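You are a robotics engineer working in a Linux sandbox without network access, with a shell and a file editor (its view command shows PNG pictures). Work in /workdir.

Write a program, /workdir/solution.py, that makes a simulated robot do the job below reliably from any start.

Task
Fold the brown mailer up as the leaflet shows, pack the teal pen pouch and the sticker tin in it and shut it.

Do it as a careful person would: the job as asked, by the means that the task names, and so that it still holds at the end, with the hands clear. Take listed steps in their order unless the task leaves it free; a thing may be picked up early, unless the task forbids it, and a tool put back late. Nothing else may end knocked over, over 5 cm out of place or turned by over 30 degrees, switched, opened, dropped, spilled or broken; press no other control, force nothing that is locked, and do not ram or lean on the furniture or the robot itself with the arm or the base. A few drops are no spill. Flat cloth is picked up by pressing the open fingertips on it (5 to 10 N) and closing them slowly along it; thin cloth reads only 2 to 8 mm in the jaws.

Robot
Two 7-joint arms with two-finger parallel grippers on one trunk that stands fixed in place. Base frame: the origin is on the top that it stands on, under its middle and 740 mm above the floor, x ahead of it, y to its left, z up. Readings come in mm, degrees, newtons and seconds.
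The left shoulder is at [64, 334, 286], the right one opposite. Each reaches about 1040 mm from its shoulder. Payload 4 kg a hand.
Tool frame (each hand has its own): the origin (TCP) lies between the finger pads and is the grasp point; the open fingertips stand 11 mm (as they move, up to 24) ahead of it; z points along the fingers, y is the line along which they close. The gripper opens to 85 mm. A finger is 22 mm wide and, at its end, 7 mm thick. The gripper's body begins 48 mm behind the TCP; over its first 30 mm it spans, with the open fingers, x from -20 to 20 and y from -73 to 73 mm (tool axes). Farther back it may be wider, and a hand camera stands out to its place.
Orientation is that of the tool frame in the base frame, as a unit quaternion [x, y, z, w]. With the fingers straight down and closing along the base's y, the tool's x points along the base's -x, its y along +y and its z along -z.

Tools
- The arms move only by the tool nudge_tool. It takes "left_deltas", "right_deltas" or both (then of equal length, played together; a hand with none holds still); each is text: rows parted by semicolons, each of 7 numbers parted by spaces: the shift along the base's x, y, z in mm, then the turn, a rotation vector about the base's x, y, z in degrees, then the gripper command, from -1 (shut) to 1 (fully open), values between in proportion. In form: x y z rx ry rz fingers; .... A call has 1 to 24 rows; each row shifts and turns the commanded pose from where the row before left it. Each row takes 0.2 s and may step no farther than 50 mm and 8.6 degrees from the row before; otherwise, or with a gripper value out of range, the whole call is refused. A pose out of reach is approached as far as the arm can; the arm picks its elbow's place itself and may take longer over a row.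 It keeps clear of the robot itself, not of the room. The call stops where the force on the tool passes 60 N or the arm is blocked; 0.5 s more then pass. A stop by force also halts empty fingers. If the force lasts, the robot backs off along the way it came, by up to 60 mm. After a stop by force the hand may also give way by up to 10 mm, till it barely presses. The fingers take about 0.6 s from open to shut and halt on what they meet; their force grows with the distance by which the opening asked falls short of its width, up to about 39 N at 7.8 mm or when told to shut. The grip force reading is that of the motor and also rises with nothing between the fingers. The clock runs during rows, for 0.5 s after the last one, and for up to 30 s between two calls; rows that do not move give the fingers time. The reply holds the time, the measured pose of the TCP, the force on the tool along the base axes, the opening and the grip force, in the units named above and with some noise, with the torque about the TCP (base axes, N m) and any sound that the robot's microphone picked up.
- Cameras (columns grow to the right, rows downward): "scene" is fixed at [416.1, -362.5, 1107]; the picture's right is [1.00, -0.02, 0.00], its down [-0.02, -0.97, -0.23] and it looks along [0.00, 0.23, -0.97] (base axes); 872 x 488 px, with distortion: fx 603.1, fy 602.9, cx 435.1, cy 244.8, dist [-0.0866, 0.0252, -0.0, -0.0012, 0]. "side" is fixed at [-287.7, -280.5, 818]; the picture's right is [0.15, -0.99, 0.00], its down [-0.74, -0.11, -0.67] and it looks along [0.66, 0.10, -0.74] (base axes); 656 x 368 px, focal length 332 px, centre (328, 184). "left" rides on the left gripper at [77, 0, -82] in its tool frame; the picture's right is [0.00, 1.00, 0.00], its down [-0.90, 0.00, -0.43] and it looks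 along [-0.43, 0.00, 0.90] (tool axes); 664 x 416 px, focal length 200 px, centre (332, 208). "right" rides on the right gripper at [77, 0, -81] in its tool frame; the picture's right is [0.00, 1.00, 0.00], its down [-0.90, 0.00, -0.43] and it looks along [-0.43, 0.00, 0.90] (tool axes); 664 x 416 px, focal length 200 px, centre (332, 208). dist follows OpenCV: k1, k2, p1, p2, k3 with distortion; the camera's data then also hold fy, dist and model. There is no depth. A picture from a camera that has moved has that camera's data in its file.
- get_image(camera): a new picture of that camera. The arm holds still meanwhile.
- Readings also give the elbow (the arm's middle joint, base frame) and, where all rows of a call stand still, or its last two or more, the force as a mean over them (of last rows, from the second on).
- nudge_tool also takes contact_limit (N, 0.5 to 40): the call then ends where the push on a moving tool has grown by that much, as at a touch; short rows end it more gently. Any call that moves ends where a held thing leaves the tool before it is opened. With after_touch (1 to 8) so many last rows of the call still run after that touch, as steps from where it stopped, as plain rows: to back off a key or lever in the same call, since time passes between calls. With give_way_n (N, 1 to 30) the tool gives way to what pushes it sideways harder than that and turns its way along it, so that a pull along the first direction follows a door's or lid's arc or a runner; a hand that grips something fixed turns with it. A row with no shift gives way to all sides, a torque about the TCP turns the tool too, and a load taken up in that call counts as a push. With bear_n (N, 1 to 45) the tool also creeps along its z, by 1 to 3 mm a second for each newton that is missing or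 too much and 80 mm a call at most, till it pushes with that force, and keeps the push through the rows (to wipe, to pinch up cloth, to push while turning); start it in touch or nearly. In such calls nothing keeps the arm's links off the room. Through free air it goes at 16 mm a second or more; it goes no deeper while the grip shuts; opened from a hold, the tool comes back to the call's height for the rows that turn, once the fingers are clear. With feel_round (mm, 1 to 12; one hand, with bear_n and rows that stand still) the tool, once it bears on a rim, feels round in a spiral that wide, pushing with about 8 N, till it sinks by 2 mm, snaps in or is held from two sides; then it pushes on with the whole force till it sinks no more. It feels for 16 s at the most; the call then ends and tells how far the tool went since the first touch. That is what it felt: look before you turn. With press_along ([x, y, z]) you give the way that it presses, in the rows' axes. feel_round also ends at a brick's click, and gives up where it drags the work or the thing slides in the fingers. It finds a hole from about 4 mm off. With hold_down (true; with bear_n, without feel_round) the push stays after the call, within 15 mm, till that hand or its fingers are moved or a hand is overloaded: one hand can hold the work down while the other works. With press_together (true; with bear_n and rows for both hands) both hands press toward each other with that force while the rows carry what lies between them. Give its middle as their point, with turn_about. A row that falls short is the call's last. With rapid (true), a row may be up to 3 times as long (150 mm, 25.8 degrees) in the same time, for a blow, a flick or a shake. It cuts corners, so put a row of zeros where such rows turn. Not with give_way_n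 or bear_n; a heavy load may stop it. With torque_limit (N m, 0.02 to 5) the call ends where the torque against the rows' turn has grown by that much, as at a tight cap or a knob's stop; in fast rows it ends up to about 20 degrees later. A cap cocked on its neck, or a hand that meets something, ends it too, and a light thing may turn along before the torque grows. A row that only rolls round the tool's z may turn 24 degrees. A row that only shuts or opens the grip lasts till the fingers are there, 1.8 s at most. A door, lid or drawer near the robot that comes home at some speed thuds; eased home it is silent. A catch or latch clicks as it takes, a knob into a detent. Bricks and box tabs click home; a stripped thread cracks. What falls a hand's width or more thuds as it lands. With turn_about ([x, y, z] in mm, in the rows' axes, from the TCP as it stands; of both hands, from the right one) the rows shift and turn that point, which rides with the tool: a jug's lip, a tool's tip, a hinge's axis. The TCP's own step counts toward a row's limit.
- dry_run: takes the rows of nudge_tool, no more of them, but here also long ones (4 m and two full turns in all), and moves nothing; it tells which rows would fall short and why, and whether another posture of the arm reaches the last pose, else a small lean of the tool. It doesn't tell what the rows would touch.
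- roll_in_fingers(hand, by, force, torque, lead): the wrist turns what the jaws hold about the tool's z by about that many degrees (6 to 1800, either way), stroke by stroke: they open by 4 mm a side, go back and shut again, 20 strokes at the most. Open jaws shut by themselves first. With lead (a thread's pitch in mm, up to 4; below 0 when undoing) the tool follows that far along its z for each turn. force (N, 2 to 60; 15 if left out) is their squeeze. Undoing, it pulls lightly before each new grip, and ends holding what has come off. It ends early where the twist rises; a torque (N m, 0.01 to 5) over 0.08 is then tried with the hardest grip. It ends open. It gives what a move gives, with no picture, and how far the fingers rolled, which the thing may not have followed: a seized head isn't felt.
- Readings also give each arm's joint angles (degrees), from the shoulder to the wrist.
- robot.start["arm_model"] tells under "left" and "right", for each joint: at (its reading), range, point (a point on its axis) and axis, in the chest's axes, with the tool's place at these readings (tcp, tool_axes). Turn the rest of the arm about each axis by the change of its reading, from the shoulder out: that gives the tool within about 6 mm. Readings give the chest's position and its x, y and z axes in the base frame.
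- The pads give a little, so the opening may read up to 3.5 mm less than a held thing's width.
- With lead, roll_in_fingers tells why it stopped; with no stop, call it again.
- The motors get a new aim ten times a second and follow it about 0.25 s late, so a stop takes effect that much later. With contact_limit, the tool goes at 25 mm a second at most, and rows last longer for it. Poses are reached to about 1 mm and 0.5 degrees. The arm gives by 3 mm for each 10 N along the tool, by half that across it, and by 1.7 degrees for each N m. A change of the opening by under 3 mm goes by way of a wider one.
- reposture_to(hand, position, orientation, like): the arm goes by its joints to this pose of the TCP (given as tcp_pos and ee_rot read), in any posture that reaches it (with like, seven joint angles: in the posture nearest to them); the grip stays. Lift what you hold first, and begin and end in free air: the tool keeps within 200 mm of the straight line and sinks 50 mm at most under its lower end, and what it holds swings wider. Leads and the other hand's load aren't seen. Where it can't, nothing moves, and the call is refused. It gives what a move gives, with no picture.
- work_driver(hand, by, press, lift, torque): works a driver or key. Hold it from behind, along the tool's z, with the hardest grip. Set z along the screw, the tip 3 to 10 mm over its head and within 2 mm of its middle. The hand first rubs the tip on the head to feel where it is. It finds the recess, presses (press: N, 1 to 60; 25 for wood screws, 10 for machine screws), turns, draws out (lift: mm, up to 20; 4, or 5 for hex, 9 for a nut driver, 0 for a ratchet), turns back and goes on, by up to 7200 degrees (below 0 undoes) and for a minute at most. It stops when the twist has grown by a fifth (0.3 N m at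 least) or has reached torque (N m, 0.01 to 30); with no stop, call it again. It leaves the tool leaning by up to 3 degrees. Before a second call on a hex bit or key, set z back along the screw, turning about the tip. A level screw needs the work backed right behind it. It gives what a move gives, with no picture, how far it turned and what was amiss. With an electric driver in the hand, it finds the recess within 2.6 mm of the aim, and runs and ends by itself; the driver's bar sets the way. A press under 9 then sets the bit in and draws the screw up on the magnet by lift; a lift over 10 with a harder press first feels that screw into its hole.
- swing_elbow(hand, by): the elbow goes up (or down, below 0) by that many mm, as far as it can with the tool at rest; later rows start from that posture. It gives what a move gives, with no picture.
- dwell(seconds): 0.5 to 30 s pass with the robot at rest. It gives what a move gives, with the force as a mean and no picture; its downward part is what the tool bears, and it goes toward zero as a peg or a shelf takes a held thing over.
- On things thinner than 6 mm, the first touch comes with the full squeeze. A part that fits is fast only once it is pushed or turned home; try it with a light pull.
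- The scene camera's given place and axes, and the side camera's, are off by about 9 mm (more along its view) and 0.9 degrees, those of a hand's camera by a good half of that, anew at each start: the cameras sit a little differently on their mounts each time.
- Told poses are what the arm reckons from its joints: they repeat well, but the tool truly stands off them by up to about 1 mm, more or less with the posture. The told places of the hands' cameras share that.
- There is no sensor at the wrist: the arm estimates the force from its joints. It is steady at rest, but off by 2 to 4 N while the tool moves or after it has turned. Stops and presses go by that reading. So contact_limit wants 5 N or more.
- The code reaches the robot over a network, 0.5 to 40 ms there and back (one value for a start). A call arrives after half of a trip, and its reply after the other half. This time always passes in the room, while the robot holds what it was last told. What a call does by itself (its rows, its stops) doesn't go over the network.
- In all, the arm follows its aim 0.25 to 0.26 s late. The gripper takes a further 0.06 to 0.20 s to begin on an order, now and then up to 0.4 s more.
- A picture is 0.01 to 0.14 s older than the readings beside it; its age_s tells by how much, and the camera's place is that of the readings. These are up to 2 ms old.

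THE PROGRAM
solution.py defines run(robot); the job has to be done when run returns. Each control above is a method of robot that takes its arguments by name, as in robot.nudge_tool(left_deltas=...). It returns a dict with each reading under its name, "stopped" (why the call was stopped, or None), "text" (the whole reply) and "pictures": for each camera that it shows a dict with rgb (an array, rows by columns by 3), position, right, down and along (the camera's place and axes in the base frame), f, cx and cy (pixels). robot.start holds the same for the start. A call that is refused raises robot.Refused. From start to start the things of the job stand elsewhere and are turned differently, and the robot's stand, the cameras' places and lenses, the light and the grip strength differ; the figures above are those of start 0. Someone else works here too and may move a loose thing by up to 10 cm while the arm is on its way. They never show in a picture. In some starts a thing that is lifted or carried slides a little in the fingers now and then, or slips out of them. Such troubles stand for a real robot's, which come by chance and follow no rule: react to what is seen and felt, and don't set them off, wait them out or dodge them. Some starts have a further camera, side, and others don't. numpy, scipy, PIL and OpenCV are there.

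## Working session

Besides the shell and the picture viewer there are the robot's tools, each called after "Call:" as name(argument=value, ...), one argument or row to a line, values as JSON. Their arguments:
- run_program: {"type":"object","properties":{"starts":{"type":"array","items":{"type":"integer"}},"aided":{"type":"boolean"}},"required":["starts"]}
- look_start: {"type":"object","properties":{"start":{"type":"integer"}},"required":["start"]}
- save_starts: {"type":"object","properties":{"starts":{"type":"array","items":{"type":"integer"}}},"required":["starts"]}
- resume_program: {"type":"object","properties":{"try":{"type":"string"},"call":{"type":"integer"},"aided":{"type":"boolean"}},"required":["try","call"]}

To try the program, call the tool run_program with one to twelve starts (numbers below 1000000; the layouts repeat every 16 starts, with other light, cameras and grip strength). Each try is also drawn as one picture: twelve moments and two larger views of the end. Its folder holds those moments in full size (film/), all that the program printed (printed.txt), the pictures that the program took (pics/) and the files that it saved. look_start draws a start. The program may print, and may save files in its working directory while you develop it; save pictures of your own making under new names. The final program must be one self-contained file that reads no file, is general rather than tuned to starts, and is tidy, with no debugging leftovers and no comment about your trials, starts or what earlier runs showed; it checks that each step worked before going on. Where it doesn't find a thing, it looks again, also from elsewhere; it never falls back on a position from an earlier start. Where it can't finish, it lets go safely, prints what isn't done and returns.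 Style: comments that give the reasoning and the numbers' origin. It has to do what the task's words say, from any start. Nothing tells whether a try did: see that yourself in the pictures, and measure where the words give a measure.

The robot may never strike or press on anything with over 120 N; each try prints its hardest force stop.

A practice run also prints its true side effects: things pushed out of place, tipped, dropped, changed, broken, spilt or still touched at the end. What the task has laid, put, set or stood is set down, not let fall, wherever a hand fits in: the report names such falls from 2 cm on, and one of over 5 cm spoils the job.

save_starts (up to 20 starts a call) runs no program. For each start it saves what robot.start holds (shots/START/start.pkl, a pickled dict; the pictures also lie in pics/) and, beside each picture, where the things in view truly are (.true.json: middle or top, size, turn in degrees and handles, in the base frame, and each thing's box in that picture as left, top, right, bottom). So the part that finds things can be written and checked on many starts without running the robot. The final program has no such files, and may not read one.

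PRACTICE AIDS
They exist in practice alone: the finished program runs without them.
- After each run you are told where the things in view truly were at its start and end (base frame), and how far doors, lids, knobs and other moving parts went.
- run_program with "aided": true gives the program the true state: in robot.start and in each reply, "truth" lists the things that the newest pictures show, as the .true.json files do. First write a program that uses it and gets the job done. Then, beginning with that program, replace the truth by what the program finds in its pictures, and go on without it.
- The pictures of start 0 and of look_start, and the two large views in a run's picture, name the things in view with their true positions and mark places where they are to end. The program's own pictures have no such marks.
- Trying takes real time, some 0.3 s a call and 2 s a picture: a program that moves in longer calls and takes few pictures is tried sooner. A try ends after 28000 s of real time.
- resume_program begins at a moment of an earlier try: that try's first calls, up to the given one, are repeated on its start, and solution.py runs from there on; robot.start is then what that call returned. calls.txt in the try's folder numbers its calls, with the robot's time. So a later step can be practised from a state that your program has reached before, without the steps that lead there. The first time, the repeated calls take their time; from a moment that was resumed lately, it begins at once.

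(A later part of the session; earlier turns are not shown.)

```bash
cd /workdir && cat src/50_plan.py
```

```text
# ---------------------------------------------------------------------------- planning

def least_gap(centres, radii, balls):
    """The least distance from the balls (..., n) to the balls (x, y, z, radius)."""
    gaps = norm(centres[..., None, :] - balls[:, :3]) - balls[:, 3]
    return (gaps.min(-1, initial=np.inf) - radii).min(-1)


def thinned(points):
    """The outermost point in each cell of a coarse grid."""
    points = points[np.argsort(-norm(points[:, :2]))]
    cells = np.c_[points[:, :2] // 25, np.digitize(points[:, 2], (4, 40))]
    return points[np.unique(cells, axis=0, return_index=True)[1]]


def arm_line(side, centres):
    """Points along the links of an arm whose hand has these ball centres."""
    wrist = centres[..., -1, :]
    elbow = upright_elbow(side, wrist)
    return np.concatenate([centres[..., -5:-1, :], np.linspace(wrist, elbow, 5, axis=-2),
                           np.linspace(elbow, SHOULDER[side], 6, axis=-2)], -2)


def crossing(poses, places):
    """The cost of the two arms coming near each other, with their hands at {side: pose}."""
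    left, right = (arm_line(side, placed(hand_shape(poses[side])[0], places)) for side in SIDES)
    distance = norm(left[:, :, None] - right[:, None])
    distance[:, :5, :5] = np.inf  # the hands' own gap doesn't depend on the place
    return squeeze(distance.min((1, 2)) - 105, 30)


def arm_balls(side, pose):
    """Balls that cover an arm with its hand at `pose` and its elbow up."""
    centres, radii = hand_shape(pose)
    links = arm_line(side, centres)[4:]
    return np.vstack([np.c_[centres, radii], np.c_[links, np.full(len(links), 55)]])


class Room:
    """What stays put: the table, the walls, the leaflet and the robot's trunk."""

    def __init__(self, views):
        self.edges = find_table(views)
        self.leaflet, _ = find_leaflet(views, self.on_table)

    def on_table(self, points):
        """How far inside the table's edges points are."""
        return np.min([limit - points[..., :2] @ outward for outward, limit, _ in self.edges], 0)

    def wall_gap(self, points):
        return np.min([limit + (0 if wall else 1000) - points[..., :2] @ outward
                       for outward, limit, wall in self.edges], 0)

    def gap(self, points):
        """How far points are from anything that stays put, the table top apart."""
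        near = local(points, self.leaflet)
        stand = norm(np.maximum(abs(near - LEAFLET_HALF * Z) - LEAFLET_HALF, 0))
        face = (LEAFLET_FRONT + LEAFLET_SLOPE * near[..., 2] - near[..., 1]) * 0.89
        z = points[..., 2]
        trunk = norm(points[..., :2]) - np.where(z < 200, 47, 25)
        columns = [norm(points[..., :2] - SHOULDER[side][:2]) - 47 for side in SIDES]
        robot = np.min([trunk, *columns], 0) + 1000 * (z < 4)  # flat card slides under its feet
        return np.min([self.wall_gap(points), np.maximum(stand, face) - 5, robot], 0)

    def strain(self, side, centres, radii):
        """How near an arm is to its limits or to the room (see `squeeze`), for hands given by
        their balls (..., n). The joints' limits are those of the arm model: the elbow keeps
        the wrist 243 from the shoulder, the wrist bends by 117 and rolls by 175. A straight
        wrist is avoided too, since the elbow swings out wide there."""
        wrist = centres[..., -1, :]
        fingers = unit(centres[..., -2, :] - wrist)
        camera = unit(centres[..., 8, :] - centres[..., 9, :])
        elbow = upright_elbow(side, wrist)
        forearm = unit(wrist - elbow)
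        along = (forearm * fingers).sum(-1)
        bend = atan2(norm(np.cross(forearm, fingers)), along)
        outward = forearm - along[..., None] * fingers
        roll = atan2(norm(np.cross(outward, camera)), (outward * camera).sum(-1))
        reach = norm(wrist - SHOULDER[side])
        links = np.linspace(SHOULDER[side][:2], wrist[..., :2], 10)  # as seen from above
        return (squeeze(reach - 245, 60) + squeeze(730 - reach, 50) + squeeze(117 - bend, 10)
                + squeeze(bend, 20) + squeeze(170 - roll, 30) + squeeze(norm(links).min(0) - 80, 30)
                + squeeze(norm(links - SHOULDER[-side][:2]).min(0) - 130, 120)
                + squeeze((self.gap(centres) - radii).min(-1), 30)
                + squeeze(self.wall_gap(elbow) - 70, 90))

    def strain_at(self, side, pose, places):
        """`strain` for a pose in the frame of a thing, for each of the thing's places."""
        centres, radii = hand_shape(pose)
        return self.strain(side, placed(centres, places), radii)

    def misfit(self, card, places):
        """The cost of places for the box: `card` must be clear of the room, and the middle
        line of the floor, on which the hands press, well on the table."""
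        middle = placed([(-90, 0, 0), (90, 0, 0)], places)
        return (squeeze(self.gap(placed(card, places)).min(-1), 20)
                + squeeze(self.on_table(middle).min(-1) - 20, 40))

    def slide_path(self, card, start, goal):
        """Places, about 8 mm apart, along which the box can slide from start to goal: straight,
        or by way of the best of many places in between."""
        scale = vec(1, 1, 3)  # a degree moves the blank's rim by about 3 mm
        goal = np.r_[goal[:2], start[2] + wrap(goal[2] - start[2])]
        offsets = np.arange(-160, 161, 40)
        vias = (start + goal) / 2 + grid(offsets, offsets, np.arange(-60, 61, 15))
        parts = np.linspace(0, 1, 11)[1:, None, None]
        ways = np.concatenate([start + parts * (vias - start), vias + parts * (goal - vias)])
        cost = (squeeze(self.gap(placed(card, ways)).min(-1), 15)
                + squeeze(self.on_table(placed([card.mean(0)], ways))[..., 0] - 20, 30)).sum(0)
        via = vias[np.argmin(cost + (norm((vias - start) * scale) + norm((goal - vias) * scale)) / 200)]
        return np.array([start] + [a + part * (b - a) for a, b in ((start, via), (via, goal))
                                   for part in span(0, 1, 8 / (norm((b - a) * scale) + 1))])

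    def route(self, side, start, goal, others, load=None):
        """Cost and poses of a way through free air from start to goal, clear of the balls `others`.
        Ways over several heights and with several detours are compared. A `load` (balls in
        the tool frame) is also kept low and over the table, in case it slips."""
        def swing(z):
            return rot(np.cross(-Z, z), atan2(norm(z[:2]), -z[2]))

        def yaw(pose):
            """Counted so that the camera never turns past the last joint's stop. That lies towards
            the shoulder, unless the wrist is bent to the side."""
            wrist, leaning = pose.drawn(HAND).p, swing(pose.R[:, 2])
            heading = atan2(*(wrist - SHOULDER[side])[1::-1])
            ahead, aside, _ = unit(wrist - upright_elbow(side, wrist)) @ leaning @ rot(Z, heading)
            heading += atan2(aside, abs(ahead) + 0.1)  # the elbow takes up the first few degrees
            return heading + wrap(atan2(*(pose.R[:, 0] @ leaning)[1::-1]) - heading)

        first, last = yaw(start), yaw(goal)
        turning = abs(last - first) + 60 * norm(goal.R[:, 2] - start.R[:, 2])
        parts = span(0, 1, 1 / max(6, turning / 7.5, norm(goal.p - start.p) / 36))
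        turns = [swing((1 - k) * start.R[:, 2] + k * goal.R[:, 2]) @ rot(Z, first + k * (last - first))
                 @ tool_axes(-Z, X) for k in parts]
        opening = start.w if load is not None else min(start.w, goal.w)

        def line(pose, a, b):
            return [pose._replace(p=a + k * (b - a)) for k in span(0, 1, 36 / (norm(b - a) + 1))]

        def way(height, detour):
            a, b = (pose.raised(max(0, height - pose.p[2])).p for pose in (start, goal))
            across = [Pose(a + k * (b - a) + aside, R, opening)
                      for k, aside, R in zip(parts, detour, turns)]
            aside = detour[-1]
            return (line(start, start.p, a) + line(start, a, a + aside) + across
                    + line(goal, b + aside, b) + line(goal, b, goal.p))

        def length(poses):
            return norm(np.diff([pose.p for pose in [start] + poses], axis=0)).sum() / 400

        def clearance(centres, radii):
            """The gap at each pose and on the step to it, which might else leap over thin card."""
            steps = np.linspace(centres, np.vstack([centres[:1], centres[:-1]]), 3, endpoint=False)
            return least_gap(steps, radii, others).min(0)

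        # Detours are bulges and side steps to six sides, and the swing around the arm's column.
        detours = [np.outer(shape, far * vec(cos(a), sin(a), 0))
                   for shape in (sin(180 * parts), parts ** 0)
                   for far, a in [(0, 0), *grid((70, 170), range(0, 360, 60))]]
        a, b = (complex(*(pose.p - SHOULDER[side])[:2]) for pose in (start, goal))
        for wider in (1, 1.3):
            arc = a ** (1 - parts) * b ** parts * wider ** sin(180 * parts) - (a + parts * (b - a))
            detours.append(np.c_[arc.real, arc.imag, 0 * parts])
        best = np.inf, None
        for poses in sorted((way(height, detour) for height in (0, 90, 130, 180, 240, 300, 360)
                             for detour in detours), key=length):
            if length(poses) >= best[0]:
                break
            centres, radii = map(np.array, zip(*map(hand_shape, poses)))
            cost = self.strain(side, centres, radii) + 3 * squeeze(clearance(centres, radii), 15)
            cost += squeeze(least_gap(arm_line(side, centres)[:, 5:], 45, others), 15)
            if load is not None:
                carried = np.array([pose.p + load[:, :3] @ pose.R.T for pose in poses])
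                cost += squeeze(clearance(carried, load[:, 3]) + 10, 15)
                cost += squeeze((self.gap(carried) - load[:, 3]).min(1), 20)
                cost += np.minimum(squeeze(self.on_table(carried).min(1) - 20, 40), 1)
            best = min(best, (length(poses) + cost.sum(), poses), key=lambda found: found[0])
        return best


class Rehearsal:
    """Stands in for the Job while a stage is run dry, and notes the room that it takes."""

    def __init__(self, stage, side, folds):
        self.folds, self.locked = dict(folds), set()
        self.hands, self.poses, self.pairs = {}, [], []
        self.card = thinned(box_edges(folds))
        stage.work(self, side)

    def move(self, paths, **_):
        for side, poses in paths.items():
            self.hands[side] = poses[-1]
            for pose in poses[::-1]:
                if not any(s == side and norm(hand_shape(pose)[0] - hand_shape(known)[0]).max() < 25
                           for s, known in self.poses):
                    self.poses.append((side, pose))

    def reach(self, poses, *_):
        self.move({side: [pose] for side, pose in poses.items()})
        self.wait()

    pinch = reach

    def press(self, side, pose, _):
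        self.move({side: [pose]})

    def let_go(self, sides, distance=70):
        self.move({side: [self.hands[side].drawn(distance)] for side in sides})

    def wait(self, *_):
        self.pairs.append(dict(self.hands))

    pack = wait

    def listen(self):
        return 2

    def pinches(self, _):
        return True

    def held_back(self, _):
        return 0

    def overhangs(self, _):
        return False

    def measure(self, guesses=({},)):
        self.expect(guesses[0])

    def expect(self, folds):
        before = dict(self.folds)
        for part in (0.1, 0.5, 1):
            for name, angle in folds.items():
                self.folds[name] = before[name] + part * (angle - before[name])
            self.card = thinned(np.vstack([self.card, box_edges(self.folds)]))

    def cost(self, room, places):
        """The stage's cost for each place of the box; facing the robot squarely is preferred."""
        if len(places) > 500:  # in parts, to save memory
            return np.concatenate([self.cost(room, part) for part in np.array_split(places, 2)])
        cost = room.misfit(self.card, places) + (wrap(places[:, 2] - 90) / 150) ** 2
        fit = cost < 3
        cost[fit] += np.max([room.strain_at(side, pose, places[fit]) for side, pose in self.poses]
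                            + [crossing(pair, places[fit]) for pair in self.pairs], 0)
        return np.where(fit, cost, 1000)

    def footprint(self):
        """Balls for all that comes low enough to touch a thing lying on the table."""
        hands = [np.column_stack(hand_shape(pose)) for _, pose in self.poses]
        balls = np.vstack([np.c_[self.card, np.zeros(len(self.card))], *hands])
        return balls[balls[:, 2] - balls[:, 3] < 40]
```

```bash
cd /workdir && cat src/60_stages.py
```

```text
# ---------------------------------------------------------------------------- the stages
#
# A crease keeps about half of the angle that it was folded to, and some 12 degrees more if it
# is held there for half a minute.
# `s` is the side of the hand that leads; most stages can be done mirrored.

SET_TIME = 30


def outward(s):
    """The camera on the arm's own side, where it is out of the other hand's way."""
    return 90 * s - 90


def lookout(s):
    """From here a hand camera sees the open box."""
    return tip(s * 140, -10, 130, lean=5)


def lift_flap(job, s, panel, finger, length, ramp, angle, curl=0):
    """Lift the flat flap that ends in `panel` to `angle`. finger(out, z, ramp) is a pose counted
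    from the flap's crease; a flap with more creases in it shortens by `curl` on the way.

    The side of the shut fingers pushes 6 mm into the flap's edge (10 N) and takes it up by
    friction, leaning back to make a ramp. While card and fingertip both start on the table, that
    hold is precarious. So a first pass only breaks the crease; it leaves the edge some 12 mm up,
    and the second pass gets well under it."""
    low = -5 if job.overhangs(finger(length, 0)) else -1  # beyond the table's edge, card droops

    def sweep(last, under):
        job.move({s: [finger(length + 7, 12), finger(length + 7, low + 0.5)]})
        job.move({s: [finger(length - 6, low)]}, step=3)
        angles = span(0, last, 4)
        radii = length - 6 - (curl + under) * np.minimum(angles / 30, 1)
        job.move({s: [finger(r * cos(a), low + r * sin(a), min(ramp, 1.7 * a))
                      for a, r in zip(angles, radii)]})

    sweep(min(angle, 42), 0)
    job.move({s: [finger(length + 7, length / 2 + 10)]}, step=10)
    job.measure(guesses=[{}, {panel: 14}])
    sweep(angle, 5)


def fold_front_wall(job, s):
    def finger(out, z, ramp=0):
        return tip(s * 26, -WALL_V - out, z, lean=ramp, point=(-PAD, 0))  # beside the notch

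    holder = tip(s * 26, 36, 3, cam=outward(-s), lean=-5)  # in line, so the blank doesn't spin
    job.reach({s: finger(WALL + 7, 90), -s: holder.raised(90)})
    job.press(-s, holder, 12)
    lift_flap(job, s, "front", finger, WALL, ramp=25, angle=60)
    job.move({s: [finger(11, 45, 25)]
              + [finger(50 * cos(a), HALF_CARD + 50 * sin(a), 25) for a in span(78, 153, 8)]}, step=8)
    job.wait(SET_TIME)
    job.move({s: [finger(-7, 55, 25), finger(33, 70, 25)]}, step=15)
    job.move({s: [finger(WALL + 7, 100)], -s: [holder.raised(100)]})
    job.expect({"front": 88, ("front ear", 1): -7, ("front ear", -1): -7})


def fold_back_ear(job, s):
    """Fold a back ear right over while its wall still lies flat; it springs back upright."""
    def finger(out, z, ramp=0):
        return tip(s * (EAR_U + out), 82, z, cam=outward(s), lean=8, tilt=s * ramp, point=(-PAD, 0))

    holder = tip(-s * 70, 80, 4, cam=outward(-s), lean=10)
    job.reach({s: finger(58, 90), -s: holder.raised(90)})
    job.press(-s, holder, 10)
    lift_flap(job, s, ("back ear", s), finger, EAR_END - EAR_U, ramp=8, angle=60)
    job.move({s: [finger(*spot) for spot in ((0, 40), (-16, 38), (-34, 31), (-51, 22), (-56, 12.5))]},
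             step=10)
    job.move({s: [finger(-56, 90)]})
    job.move({s: [finger(30, 100).jaws(85)], -s: [holder.raised(90)]})
    job.expect({("back ear", s): 86})


def fold_front_ears(job, _):
    """Pinch both front ears and turn them in together; their torques cancel."""
    def grip(s, angle):
        return tip(s * (EAR_U + 38 * cos(angle)), 38 * sin(angle) - WALL_V, 35,
                   cam=atan2(-sin(angle), -s * cos(angle)))

    start = {s: job.folds["front ear", s] for s in SIDES}
    job.reach({s: grip(s, start[s]).jaws(60).raised(75) for s in SIDES})
    job.pinch({s: grip(s, start[s]) for s in SIDES}, 60)
    job.move({s: [grip(s, a) for a in np.linspace(start[s], 150, 22)] for s in SIDES})
    job.wait(SET_TIME)
    job.move({s: [grip(s, a) for a in span(150, 90, 7.5)] for s in SIDES})
    job.let_go(SIDES)
    job.expect({("front ear", s): 89 for s in SIDES})


def raise_back_wall(job, s):
    """Raise the back wall by both ears, in three strokes since a wrist can only lean so far.
    An ear may pivot in a weak grip, so the hands also bear down, with 8 N each: then the box
    cannot slide away. The wall would spring back, so hand s holds it until a side has locked it.
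    It stops at 87 degrees: under 84 the ears prop the side up, over 90 the side hits a wing."""
    def grip(side, angle, lean, height, depth):
        return tip(side * EAR_U, WALL_V + height * cos(angle) - depth * sin(angle),
                   HALF_CARD + height * sin(angle) + depth * cos(angle), lean=lean)

    job.reach({side: grip(side, 0, 0, 17, 22).jaws(45).raised(100) for side in SIDES})
    job.pinch({side: grip(side, 0, 0, 17, 22) for side in SIDES}, 45)
    for angle, spot in ((0, (17, 22)), (29, (17, 24)), (58, (24, 27))):
        for side in (-s, s) if angle else ():
            job.let_go([side], 5)
            job.pinch({side: grip(side, angle, 0, *spot)}, 27)
            job.move({side: [grip(side, angle, 0, *spot).raised(-3)]})
        job.move({side: [grip(side, angle + lean, lean, *spot).raised(-min(3, (angle + lean) / 10))
                         for lean in span(0, 29, 5)] for side in SIDES})
        job.expect({"back": angle + 29, "floor": 0})
    job.move({s: [grip(s, 87, 29, *spot).raised(-5)]})  # 15 N keep the floor down
    job.let_go([-s])
    job.move({-s: [tip(-s * 115, -15, 115, w=27)]})
    roll_side(job, -s)
    job.let_go([s])


def fold_other_side(job, s):
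    holder = tip(-s * EAR_U, -5, 30, lean=8)
    job.reach({s: lookout(s), -s: holder.jaws(40).raised(70)})
    job.pinch({-s: holder}, 40)
    job.move({-s: [holder.raised(-4)]})
    roll_side(job, s)
    job.let_go([-s])


def side_states(s):
    """How a side flap can be: half rolled, lying, sprung out again after rolling, or rolled."""
    return [dict(zip(side_creases(s), angles))
            for angles in ((46, 50, 19), (0, 0, 10), (50, 50, 60), (90, 80, 100))]


def bend_side(job, s):
    """Bend a side flap over the ears with shut fingers; an open fingertip would fold under it."""
    def finger(out, z, ramp=0):
        lean = np.clip(z / 8, 0, 10)  # upright on the table, clear of the lid higher up
        return tip(s * (SIDE_U + out), 7 - lean, z, cam=outward(s), lean=lean, tilt=s * ramp,
                   point=(-PAD, 0))

    job.reach({s: finger(139, 100)})
    lift_flap(job, s, ("inner", s), finger, SIDE_END - SIDE_U, ramp=15, angle=30, curl=12)
    job.move({s: [finger(*spot) for spot in ((72, 78, 22), (40, 97, 28), (0, 102, 25),
                                             (-28, 90, 18), (-44, 66, 8), (-48, 42, 0))]}, step=10)
    job.move({s: [finger(-48, 135), finger(70, 140).jaws(85)]}, step=25)
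    job.measure(guesses=side_states(s))


def lock_side(job, s):
    """Take a bent side flap down inside the box and drive its tabs into the floor's slots."""
    def fork(z, w, tilt=0, out=0):
        """Open fingers, the outer one's tip at height z and `out` from the upright wall."""
        return tip(s * (100 + out), -5, z, lean=8, tilt=s * tilt, w=w, point=(0, -s * w / 2))

    def draw(*steps):
        """One call a step, since the fingers may lag behind the arm by half a second."""
        for z, w in steps:
            job.move({s: [fork(z, w)]})

    # The outer finger stands the wall up while the inner one sweeps the flap over and down.
    job.move({s: [fork(125, 46, 15, 110), fork(48, 46, 20, 110)]})
    job.move({s: [fork(50, 46, 35, 58), fork(46, 46, 35)]}, step=10)
    job.move({s: [fork(40, 46, 17), fork(37, 46)]}, step=5.5, turn=3)
    job.listen()
    draw((31, 41), (24, 36), (17, 31))
    # The tabs stand 2 mm proud, so the flap has to rise as they pass over the floor. The fingers
    # rise with it; else their friction jams it.
    for _ in range(4):
        draw((11, 27), (12.5, 23), (14, 19), (15, 14))
        job.move({s: [fork(14, 10).jaws(0)]})
        if job.pinches(s):
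            break
    drawn_up = job.pinches(s)
    job.move({s: [fork(12, 10).jaws(0), fork(12, 10).jaws(8)]})
    job.move({s: [fork(12, 36, out=13)]})
    job.move({s: [fork(78, 36, out=13)]})
    if drawn_up:
        job.press(s, tip(s * 93, -5, 66, lean=8), 14)  # the tabs snap in at a good 20 N
    job.move({s: [tip(s * 93, -5, 140, lean=8)]})
    if job.listen() >= 2:
        job.expect(dict.fromkeys(side_creases(s), 90))
        job.locked.add(s)
    else:
        job.measure(guesses=side_states(s))


def roll_side(job, s):
    for _ in range(6):
        (bend_side if job.folds["outer", s] < 25 else lock_side)(job, s)
        if s in job.locked:
            return
    raise Trouble("the side's tabs do not click home")


def pack_pouch(job, _):
    job.reach({side: lookout(side) for side in SIDES})
    job.pack(POUCH, (90, -90))


def pack_tin(job, _):
    """The tin goes on the pouch, which leaves the way free for the wings and the tuck flap."""
    job.reach({side: lookout(side) for side in SIDES})
    job.pack(TIN, (0,))


def on_lid(slope, along, inside):
    """v and z of a point `along` the lid from its hinge and `inside` of its plane, when the lid
    has come down by `slope` from upright."""
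    return 60 - along * sin(slope) - inside * cos(slope), 64.4 + along * cos(slope) - inside * sin(slope)


# How the lid can be after shutting it: shut, or sprung up again with its flap outside.
LID_STATES = [{"lid": 93, "tuck": 86}, {"lid": 64, "tuck": 50}]


def lid_slope(folds):
    return folds["back"] + folds["lid"] - 90


def crease_tuck(job, s):
    def grip(slope, angle):
        return tip(s * 35, *on_lid(slope, LID + 24 * cos(angle), 24 * sin(angle)), cam=outward(s),
                   lean=slope + angle)

    holder = tip(-s * EAR_U, -20, 30, lean=15)
    job.reach({s: grip(-4, 0).jaws(70).drawn(66), -s: holder.jaws(40).raised(65)})
    job.pinch({-s: holder}, 40)
    job.move({-s: [holder.raised(-4)]})
    job.pinch({s: grip(-4, 0)}, 70)
    # The lid is tipped back meanwhile, which saves the wrist 17 degrees of lean.
    job.move({s: [grip(-4 - 0.2 * a, a) for a in span(0, 85, 5)]
              + [grip(13 - 0.4 * a, a) for a in span(85, 45, 5)]})
    job.let_go([s])
    job.let_go([-s])
    job.expect({"tuck": 39})


def fold_wings(job, s):
    """Turn both wings in and lower the lid by them until they are inside the box. Then one
    hand takes over and holds the lid low until it stays half shut and traps the wings."""
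    def grip(side, angle, slope):
        out = vec(side * cos(angle), -sin(angle), 0)
        R = rot(X, slope) @ tool_axes(-cos(10) * Z - sin(10) * out, out)
        spot = vec(side * (WING_U + 36 * cos(angle)), *on_lid(slope, 72, 36 * sin(angle)))
        return Pose(spot, R, 0).drawn(tip_length(0))

    def finger(slope, above=HALF_CARD):
        return tip(s * 30, *on_lid(slope, 75, -above), cam=outward(s), lean=8, point=(0, -s * 7))

    job.reach({side: grip(side, 10, -2).jaws(70).drawn(60) for side in SIDES})
    job.pinch({side: grip(side, 10, -2) for side in SIDES}, 70)
    job.move({side: [grip(side, a, -2) for a in span(10, 98, 5)]
              + [grip(side, min(98, 103 - slope / 4), slope) for slope in span(-2, 48, 5)]
              for side in SIDES})
    job.let_go([s], 38)
    job.move({s: [tip(s * 150, -70, 190, lean=20), tip(s * 120, 10, 190, cam=outward(s), lean=8),
                  tip(s * 30, 5, 190, cam=outward(s), lean=8), finger(48, 12)]})
    job.move({s: [finger(49)]}, step=3)
    job.let_go([-s], 38)
    job.move({-s: [tip(-s * 130, -140, 130, lean=40)]})
    job.move({s: [finger(slope) for slope in span(49, 72, 4)]}, step=3)
    job.wait(SET_TIME)
    job.move({s: [finger(slope) for slope in span(72, 36, 6)] + [finger(36).raised(50)]})
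    job.expect({"lid": 59, "back": 86, "tuck": 30, ("wing", 1): 88, ("wing", -1): 88})


def shut_lid(job, s):
    """One finger curls the tuck flap in behind the front wall, then the other one of the same
    hand presses the lid down. The second hand stands behind the box as a stop."""
    def curl(slope, angle, radius=33, lean=25):
        spot = on_lid(slope, LID + radius * cos(angle), radius * sin(angle))
        return tip(s * 10, *spot, cam=outward(s), lean=lean, w=42, point=(0, s * 21))

    def push(slope, lean, w):
        return tip(s * 10, *on_lid(slope, 78, -HALF_CARD), cam=outward(s), lean=lean, w=w,
                   point=(0, -s * w / 2))

    def stop(v, z):
        return tip(-s * 15, v, z, cam=90, w=80)

    slope = lid_slope(job.folds)
    job.reach({s: curl(slope - 15, 18, 42), -s: stop(85, 170)})
    job.move({-s: [stop(85, 40)]})
    job.move({-s: [stop(73.5, 40)]}, step=4)
    # The flap's edge passes over the front wall only while the lid slopes by less than 60 degrees,
    # and comes down behind it only if it is curled by more than 104. Some 10 are lost to give.
    if slope > 60:  # a finger's pad lifts the lid by the flap's edge, and the wings keep it up
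        tuck = job.folds["tuck"]
        way = [(slope, -10, 85), (slope, tuck, 75), (slope, tuck, 52), (48, tuck, 52), (48, tuck, 78),
               (40, -10, 80)]
        job.move({s: [curl(*spot, lean=45).drawn(-18) for spot in way] + [curl(38, 18, 42)]}, step=8)
        slope = 52
    job.move({s: [curl(np.interp(a, (40, 90), (slope, 51)), a, np.interp(a, (40, 90), (42, 33)))
                  for a in span(20, 124, 5)]})
    job.move({s: [curl(51 + k, 124, lean=25 + k) for k in span(0, 15, 3)]})
    job.move({s: [push(69 + k, 40 - 5 * k, 42 + 3.3 * k) for k in range(8)]})
    job.move({s: [push(83, 5, 65), push(91, 5, 65)]}, step=3)
    job.move({s: [push(91, 5, 65).raised(90)], -s: [stop(90, 40)]})
    job.move({-s: [stop(90, 150)]})
    job.reach({side: lookout(side) for side in SIDES}, LID_STATES)


def square_box(job, s):
    """The front and back walls may still lean out by 6 degrees, which leaves the lid a gap. The
    hands squeeze them upright with some 7 N, and the friction of the ears keeps them so."""
    def vice(gap, z=52):
        """The hand behind keeps away from its shoulder, the one in front from the other's camera."""
        v = WALL_V + HALF_CARD + gap
        return {s: [tip(s * 10, -v, z, lean=30, w=80, point=(-PAD, 0))],
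                -s: [tip(s * 35, v + 1, z, lean=5, w=80, point=(PAD, 0))]}

    job.reach({side: pose for side, (pose,) in vice(16, 100).items()})
    job.move(vice(16))
    job.move(vice(-5), step=3)
    job.square = abs(sum(map(job.held_back, SIDES)) - 2 * 5) < 5  # leaning walls add 10 mm
    job.move(vice(16), step=6)
    job.move(vice(16, 100))
    job.reach({side: lookout(side) for side in SIDES})


def is_shut(job, _):
    return lid_slope(job.folds) > 80


def stands(least):
    """The check that a stage's creases have kept at least this angle."""
    return lambda job, stage: all(job.folds[name] >= least for name in stage.creases)


# `sides` are the hands that may lead; `creases` are measured afresh after the stage.
Stage = namedtuple("Stage", "name work sides creases done")
STAGES = [
    Stage("fold the front wall", fold_front_wall, SIDES, ("front",), stands(80)),
    *(Stage(f"fold the {ARM[s]} back ear", fold_back_ear, (s,), (("back ear", s),), stands(70))
      for s in SIDES),
    Stage("fold the front ears", fold_front_ears, (1,), (("front ear", 1), ("front ear", -1)),
          stands(70)),
    Stage("raise the back wall", raise_back_wall, SIDES, ("back",), lambda job, _: job.locked),
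    *(Stage(f"fold the {ARM[s]} side", fold_other_side, (s,), (),
            lambda job, stage: stage.sides[0] in job.locked) for s in SIDES),
    Stage("pack the pen pouch", pack_pouch, (1,), (), lambda job, _: POUCH in job.packed),
    Stage("pack the sticker tin", pack_tin, (1,), (), lambda job, _: TIN in job.packed),
    Stage("crease the tuck flap", crease_tuck, SIDES, ("back", "tuck"), stands(25)),
    Stage("fold the wings in", fold_wings, SIDES, ("lid",), stands(48)),
    Stage("shut the lid", shut_lid, SIDES, ("lid",), is_shut),
    Stage("press the box square", square_box, SIDES, ("lid",),
          lambda job, stage: job.square and is_shut(job, stage)),
]
```

```bash
cd /workdir && sed -n 1,340p src/70_job.py
```

```text
# ---------------------------------------------------------------------------- the job

# Places where the box may be worked: in reach of both arms, with its lid towards the robot.
PLACES = grid(np.arange(180, 561, 12), np.arange(-300, 301, 20), np.arange(40, 141, 10))
NEAR_BY = grid(np.arange(-8, 9, 4), np.arange(-10, 11, 5), np.arange(-5, 6, 2.5))
SLIDE_COST = 0.25  # what moving the box counts against a strained arm (see `squeeze`)
TRIES = 5
SURE, FAINT = 0.42, 0.28  # scores of `locate`; look-alikes and blind spots reach about 0.25
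# Poses from which the hands overlook the table: from its sides, its middle and behind the lid.
OVERVIEWS = [{side: tip(x, side * y, 380, cam=-side * cam) for side in SIDES}
             for x, y, cam in ((380, 260, 0), (420, 90, 0), (240, 140, 135))]


def apart(a, b):
    """How far two places are from each other; a degree moves a box's corner by about 2 mm."""
    return norm((a - b)[..., :2]) + 2 * abs(wrap((a - b)[..., 2]))


def box_holds(folds):
    """Ways to take hold of the box to slide it, each {side: (pose before, pose holding)}."""
    if folds["front"] > 70:
        grips = [tip(u, -WALL_V, 35, cam=cam, tilt=tilt)
                 for u in (-30, 30) for cam in (0, 180) for tilt in (-20, 0, 20)]
        return [{side: (grip.jaws(34), grip)} for side in SIDES for grip in grips]

    def clamp(spot, out, facing, lean):
        """Shut fingers that press 2.5 mm (5 N) into the edge at `spot`, leaning along it."""
        R = rot(out, lean) @ tool_axes(-Z, facing * out)
        return tuple(Pose(spot + (PAD + gap) * out + (abs(lean) / 20 - 1) * Z, R, 0).drawn(tip_length(0))
                     for gap in (7, -2.5))

    # The flat blank offers nothing to pinch, so two hands clamp it between opposite edges.
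    edges = [(vec(u, v, 0), vec(-u, v, 0)) for u, v in ((EAR_END, -80), (EAR_END, 80), (SIDE_END, 0))]
    edges += [(vec(s * u, back, 0), vec(s * u, front, 0))
              for s in SIDES for u, back, front in ((45, 286, -RIM_V), (195, 52.7, -52.7))]
    lying = box_edges(folds)[:, 2] < 4
    edges = [pair for pair in edges if all(lying[norm(EDGE_POINT - spot).argmin()] for spot in pair)]
    return [{side: clamp(a, unit(a - b), facing_a, lean_a),
             -side: clamp(b, unit(b - a), facing_b, lean_b)}
            for a, b in edges for side in SIDES
            for facing_a, facing_b, lean_a, lean_b in grid(SIDES, SIDES, (-20, 0, 20), (-20, 0, 20))
            if norm(a - b) > 200 or facing_a == facing_b == 1]  # no camera fits between near hands


def grasps(thing, shifts, leans):
    """Grasps across a thing, in its own frame, with the fingertips just clear of the table."""
    return [tip(0, shift, max(5, 2.5 + PAD * abs(sin(lean))), lean=lean, w=thing.width).jaws(0)
            for shift, lean in grid(shifts, leans)]


Transfer = namedtuple("Transfer", "cost side grasp source target")


class Job:
    """Knows where everything is and lends the stages its hands and eyes."""

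    def __init__(self, robot):
        self.robot, self.arms = robot, Arms(robot)
        self.mounts, self.colours = Mounts(), {}
        self.room = self.place = None
        self.folds, self.locked, self.square = dict(FLAT), set(), False
        self.things, self.packed = {}, []
        self.todo = list(STAGES)
        self.rehearsals, self.places, self.costs = {}, np.zeros((0, 3)), {}

    # ------------------------------------------------------------------------ looking

    def robot_balls(self):
        return np.vstack([TRUNK, *map(self.arms.balls, SIDES)])

    def views_of(self, pictures, robot_balls, cameras=CAMERAS):
        views = [View(camera, pictures[camera], robot_balls, self.colours.get(camera))
                 for camera in cameras]
        self.colours.update({view.camera: view.table_colour for view in views})
        self.mounts.apply(views)
        return views

    def look(self, cameras=CAMERAS):
        pictures = {name: self.robot.get_image(camera=name)["pictures"][name] for name in cameras}
        return self.views_of(pictures, self.robot_balls(), cameras)

    def survey(self):
        """Look over the table from high up; the start's pictures fill in what the arms hide."""
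        at_start = self.robot_balls()
        self.arms.unfold(OVERVIEWS[0])
        views = self.look() + self.views_of(self.robot.start["pictures"], at_start)
        if self.take_stock(views) < SURE:
            self.arms.move({side: [pose] for side, pose in OVERVIEWS[1].items()})
            if self.take_stock(views + self.look()) < FAINT:
                raise Trouble("the mailer, the pouch and the tin are not all to be seen")

    def take_stock(self, views):
        """Find everything. Returns the worst score."""
        self.mounts = Mounts()
        self.mounts.apply(views)
        place, worst = find_blank(views)
        self.mounts.aim_scene(views, place)
        self.place, _ = fit_box(views, place, FLAT, (), self.mounts, (8, 6, 4, 3, 2, 1.4, 1, 1))
        self.room = Room(views)
        self.arms.wall_gap = self.room.wall_gap
        return min(worst, *self.find_things(views).values())

    def may_lie(self, thing, points):
        """Where on the table a thing is sought. The pouch's label would pass for the tin."""
        free = (self.room.on_table(points) > 0) & (self.room.gap(points + 10 * Z) > 20)
        if thing is TIN:
            pouch = self.things.get(POUCH, self.place + 90 * Z)
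            free &= (abs(local(points, pouch)[..., :2]) > (40, 80)).any(-1)
        return free

    def find_things(self, views):
        """Seek the things that are not yet packed all over the table. Returns their scores."""
        for view in views:
            view.leave_out_walls(self.place, self.folds)
        scores = {}
        for thing in (POUCH, TIN)[len(self.packed):]:
            place, scores[thing] = thing.find(views, partial(self.may_lie, thing))
            if scores[thing] > FAINT:
                self.things[thing] = place
        return scores

    def measure(self, unsure=(), guesses=({},), reach=120):
        """Update the box's place and creases from new pictures; the best of `guesses` counts.
        It takes less to confirm a place than to believe in a new one."""
        place, folds, share = track_box(
            self.look(), self.place, [{**self.folds, **guess} for guess in guesses],
            crease_limits(self.locked), unsure, reach, self.mounts)
        if share < (0.33 if apart(place, self.place) < 10 else 0.43):
            raise Trouble("the box does not look as it should")
        self.place, self.folds = place, folds

    def ground(self, place):
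        """The height at which a thing lies at this place: on the table, or in the box."""
        inside = (abs(local(place, self.place)[:2]) < (EAR_U, WALL_V)).all()
        return inside * (2 * HALF_CARD + sum(thing.height for thing in self.packed))

    def spot(self, thing, side, place):
        """Look for a thing near a place, from the hand above it. Returns whether it is seen."""
        views, ground = self.look([ARM[side]]), self.ground(place)
        if ground:
            sights = [thing.find(views, None, place[:2], 70, ground)]
        else:
            sights = [shape.find(views, partial(self.may_lie, thing), place[:2], 130)
                      for shape in (thing, thing.on_edge())]
        place, score = max(sights, key=lambda sight: sight[1])
        if score > SURE:
            self.things[thing] = place
        return score > SURE

    def peer(self, thing):
        """Look for a thing from right above the box. Returns whether it is seen. It shows only
        faintly if it leans on a wall, but so does the pouch's label in the middle."""
        side, middle = 1 if self.place[1] > 0 else -1, self.place[:2]
        pose = tip(-side * 60, -10, 120, cam=outward(side), lean=5).at(self.place)
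        self.make_way(-side, [pose], 25)
        self.travel(side, pose)
        if self.spot(thing, side, self.place):
            return True
        place, score = thing.find(self.look([ARM[side]]), lambda p: norm(p[..., :2] - middle) > 24,
                                  middle, 80, self.ground(self.place))
        if score > FAINT:
            self.things[thing] = place
        return score > FAINT

    def search(self, thing):
        """Look for a thing all over the table from high up, and failing that in the box."""
        views = []
        for overview in OVERVIEWS:
            self.go(overview)
            views += self.look()
            score = self.find_things(views)[thing]
            if score > SURE:
                break
        seen = score > FAINT
        if self.locked and (not seen or self.ground(self.things[thing])):
            seen = self.peer(thing)
        if not seen:
            raise Trouble(f"the {thing.name} is nowhere to be seen")

    # ------------------------------------------------------------------------ getting about

    def clutter(self, but=None):
        """Balls that cover the box and the things on the table."""
        edges = placed(box_edges(self.folds)[::2], self.place)
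        balls = [np.c_[edges, np.full(len(edges), 4)]]
        for thing, place in self.things.items():
            if thing is not but:
                balls.append(np.c_[placed(thing.balls()[:, :3], place), thing.balls()[:, 3]])
        return np.vstack(balls)

    def travel(self, side, goal, held=None, grasp=None):
        """Take a hand through free air to a pose in the base frame."""
        def go_to(pose, berth=0):
            others = np.vstack([self.clutter(held), self.arms.balls(-side) + (0, 0, 0, berth)])
            _, way = self.room.route(side, self.arms.aim[side], pose, others, load)
            try:
                self.arms.move({side: way})
            except Trouble as trouble:
                if "would meet" not in str(trouble) or berth >= 40:
                    raise
                go_to(pose, berth + 20)  # the robot keeps its arms farther apart than planned

        self.arms.sync(side)
        load = None
        if held:
            load = np.c_[(held.balls()[:, :3] - grasp.p) @ grasp.R, held.balls()[:, 3]]
        elif self.arms.twisted(side):
            spot = self.roomy_spot(side, 390, self.arms.balls(-side), 200)
            go_to(spot)
            self.arms.untwist(side, spot)
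        go_to(goal)
        self.arms.place_elbow(side)

    def roomy_spot(self, side, height, balls, wanted):
        """An easy pose near by, at which an arm is `wanted` clear of these balls if it can be."""
        def cost(pose):
            (centres, radii), arm = hand_shape(pose), arm_balls(side, pose)
            return (self.room.strain(side, centres, radii)
                    + 3 * squeeze(least_gap(arm[:, :3], arm[:, 3], balls), wanted)
                    + 3 * squeeze(least_gap(arm[:, :3], arm[:, 3], self.arms.balls(-side)), 25)
                    + norm(centres - hand_shape(self.arms.aim[side])[0]).max() / 1000)

        return min((tip(*SHOULDER[side][:2] + far * vec(cos(a), sin(a)), height, cam=a, w=40)
                    for far, a in grid((340, 420), side * np.arange(-45, 121, 15))), key=cost)

    def make_way(self, side, poses, wanted):
        """Move an arm aside unless it is `wanted` clear of the other one at all these poses."""
        needed, arm = np.vstack([arm_balls(-side, pose) for pose in poses]), self.arms.balls(side)
        if least_gap(arm[:, :3], arm[:, 3], needed) < wanted:
            self.travel(side, self.roomy_spot(side, 260, needed, 60))

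    def go(self, goals):
        """Take one or both hands to poses in the base frame, the one with the easier way first."""
        def effort(side):
            others = np.vstack([self.clutter(), self.arms.balls(-side)])
            return self.room.route(side, self.arms.aim[side], goals[side], others)[0]

        order = list(goals)
        if len(order) == 2:
            cost, first = min((effort(side), side) for side in SIDES)
            order = first, -first
            self.make_way(-first, [goals[first]], 5 if cost < 10 else np.inf)  # free ways cost 1 to 5
        for side in order:
            self.travel(side, goals[side])

    # ------------------------------------------------------------------------ for the stages

    def reach(self, poses, guesses=({},)):
        self.go({side: pose.at(self.place) for side, pose in poses.items()})
        self.confirm(guesses)

    def confirm(self, guesses=({},)):
        """Look at the box again, since it may have been moved while the hands were under way."""
        before = self.place
        self.measure(guesses=guesses)
        if apart(self.place, before) > 20:
            raise Trouble("the box is not where it was")

    def move(self, paths, step=40, turn=8):
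        self.arms.move({side: [pose.at(self.place) for pose in poses] for side, poses in paths.items()},
                       step, turn)

    def press(self, side, pose, depth):
        """Come down on `pose` and aim `depth` below it; the arm presses with about 3 N a mm."""
        height = max(12, self.arms.aim[side].p[2] - pose.p[2])
        self.move({side: [pose.raised(height), pose.raised(12)]})
        self.move({side: [pose.raised(-depth)]}, step=4)

    def pinch(self, poses, opening):
        self.move({side: [pose.jaws(opening)] for side, pose in poses.items()})
        self.move({side: [pose.jaws(0)] for side, pose in poses.items()})
        if not all(map(self.pinches, poses)):
            raise Trouble("the fingers missed the card")

    def pinches(self, side):
        """Whether the fingers are shut on card: one layer reads 3 mm, a rolled side 10."""
        return 1.2 < self.arms.read(side, "width") < 13

    def held_back(self, side):
        """How far what a hand presses on keeps it from its aim."""
        return norm(self.arms.pose(side).p - self.arms.aim[side].p)

    def let_go(self, sides, distance=70):
        self.arms.sync(*sides)
        opened = {side: self.arms.aim[side].jaws(min(85, self.arms.pose(side).w + 24)) for side in sides}
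        self.arms.move({side: [pose] for side, pose in opened.items()})
        self.arms.move({side: [pose.drawn(distance)] for side, pose in opened.items()})

    def release(self):
        """After trouble: set down what is carried and let go, as far as the arms can."""
        for side in filter(self.arms.holds, SIDES):
            self.arms.touch_down(side)
        with suppress(Trouble):
            self.let_go(SIDES)

    def wait(self, seconds):
        self.arms.wait(seconds)

    def listen(self):
        """The number of clicks heard since the last time."""
        clicks, self.arms.clicks = self.arms.clicks, 0
        return clicks

    def overhangs(self, pose):
        return self.room.on_table(pose.at(self.place).p) < -30

    def expect(self, folds):
        self.folds.update(folds)

    # ------------------------------------------------------------------------ pouch and tin

    def best_transfer(self, thing, start, options, targets, penalty=0):
        """The easiest way to take a thing to one of the targets by one of the grasps `options`."""
        sources = start + grid([0], [0], np.arange(0, 360, thing.symmetry))
        clutter = self.clutter(thing)
        clutter = clutter[clutter[:, 2] > 5]
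        found = []
        for grasp in options:
            centres, radii = hand_shape(grasp.jaws(thing.width + 24).raised(self.ground(start)))
            crowding = squeeze(least_gap(placed(centres, sources), radii, clutter), 15)
            awkward = (1 + grasp.R[2, 2]) + abs(grasp.p[1]) / 200
            for side in SIDES:
                across = max(0, -side * sources[0, 1]) / 1500
                take = self.room.strain(side, placed(centres, sources), radii) + crowding + across
                put = self.room.strain_at(side, grasp.raised(self.ground(targets[0])), targets) + penalty
                found.append(Transfer(take.min() + put.min() + awkward, side, grasp,
                                      sources[take.argmin()], targets[put.argmin()]))
        return min(found, key=lambda transfer: transfer.cost)

    def pick(self, thing, side, grasp, source):
        """Take hold of a thing. Someone may move it while the hand is on its way, so the hand
        looks twice as it comes down, and feels whether a finger lands on it."""
        def look_again():
            seen = boxed or self.spot(thing, side, source)
            now = thing.turned_like(self.things[thing], source)
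            if apart(now, source) > 25:
                raise Trouble("it has been moved")
            return seen, now

        boxed = self.ground(source) > 0
```

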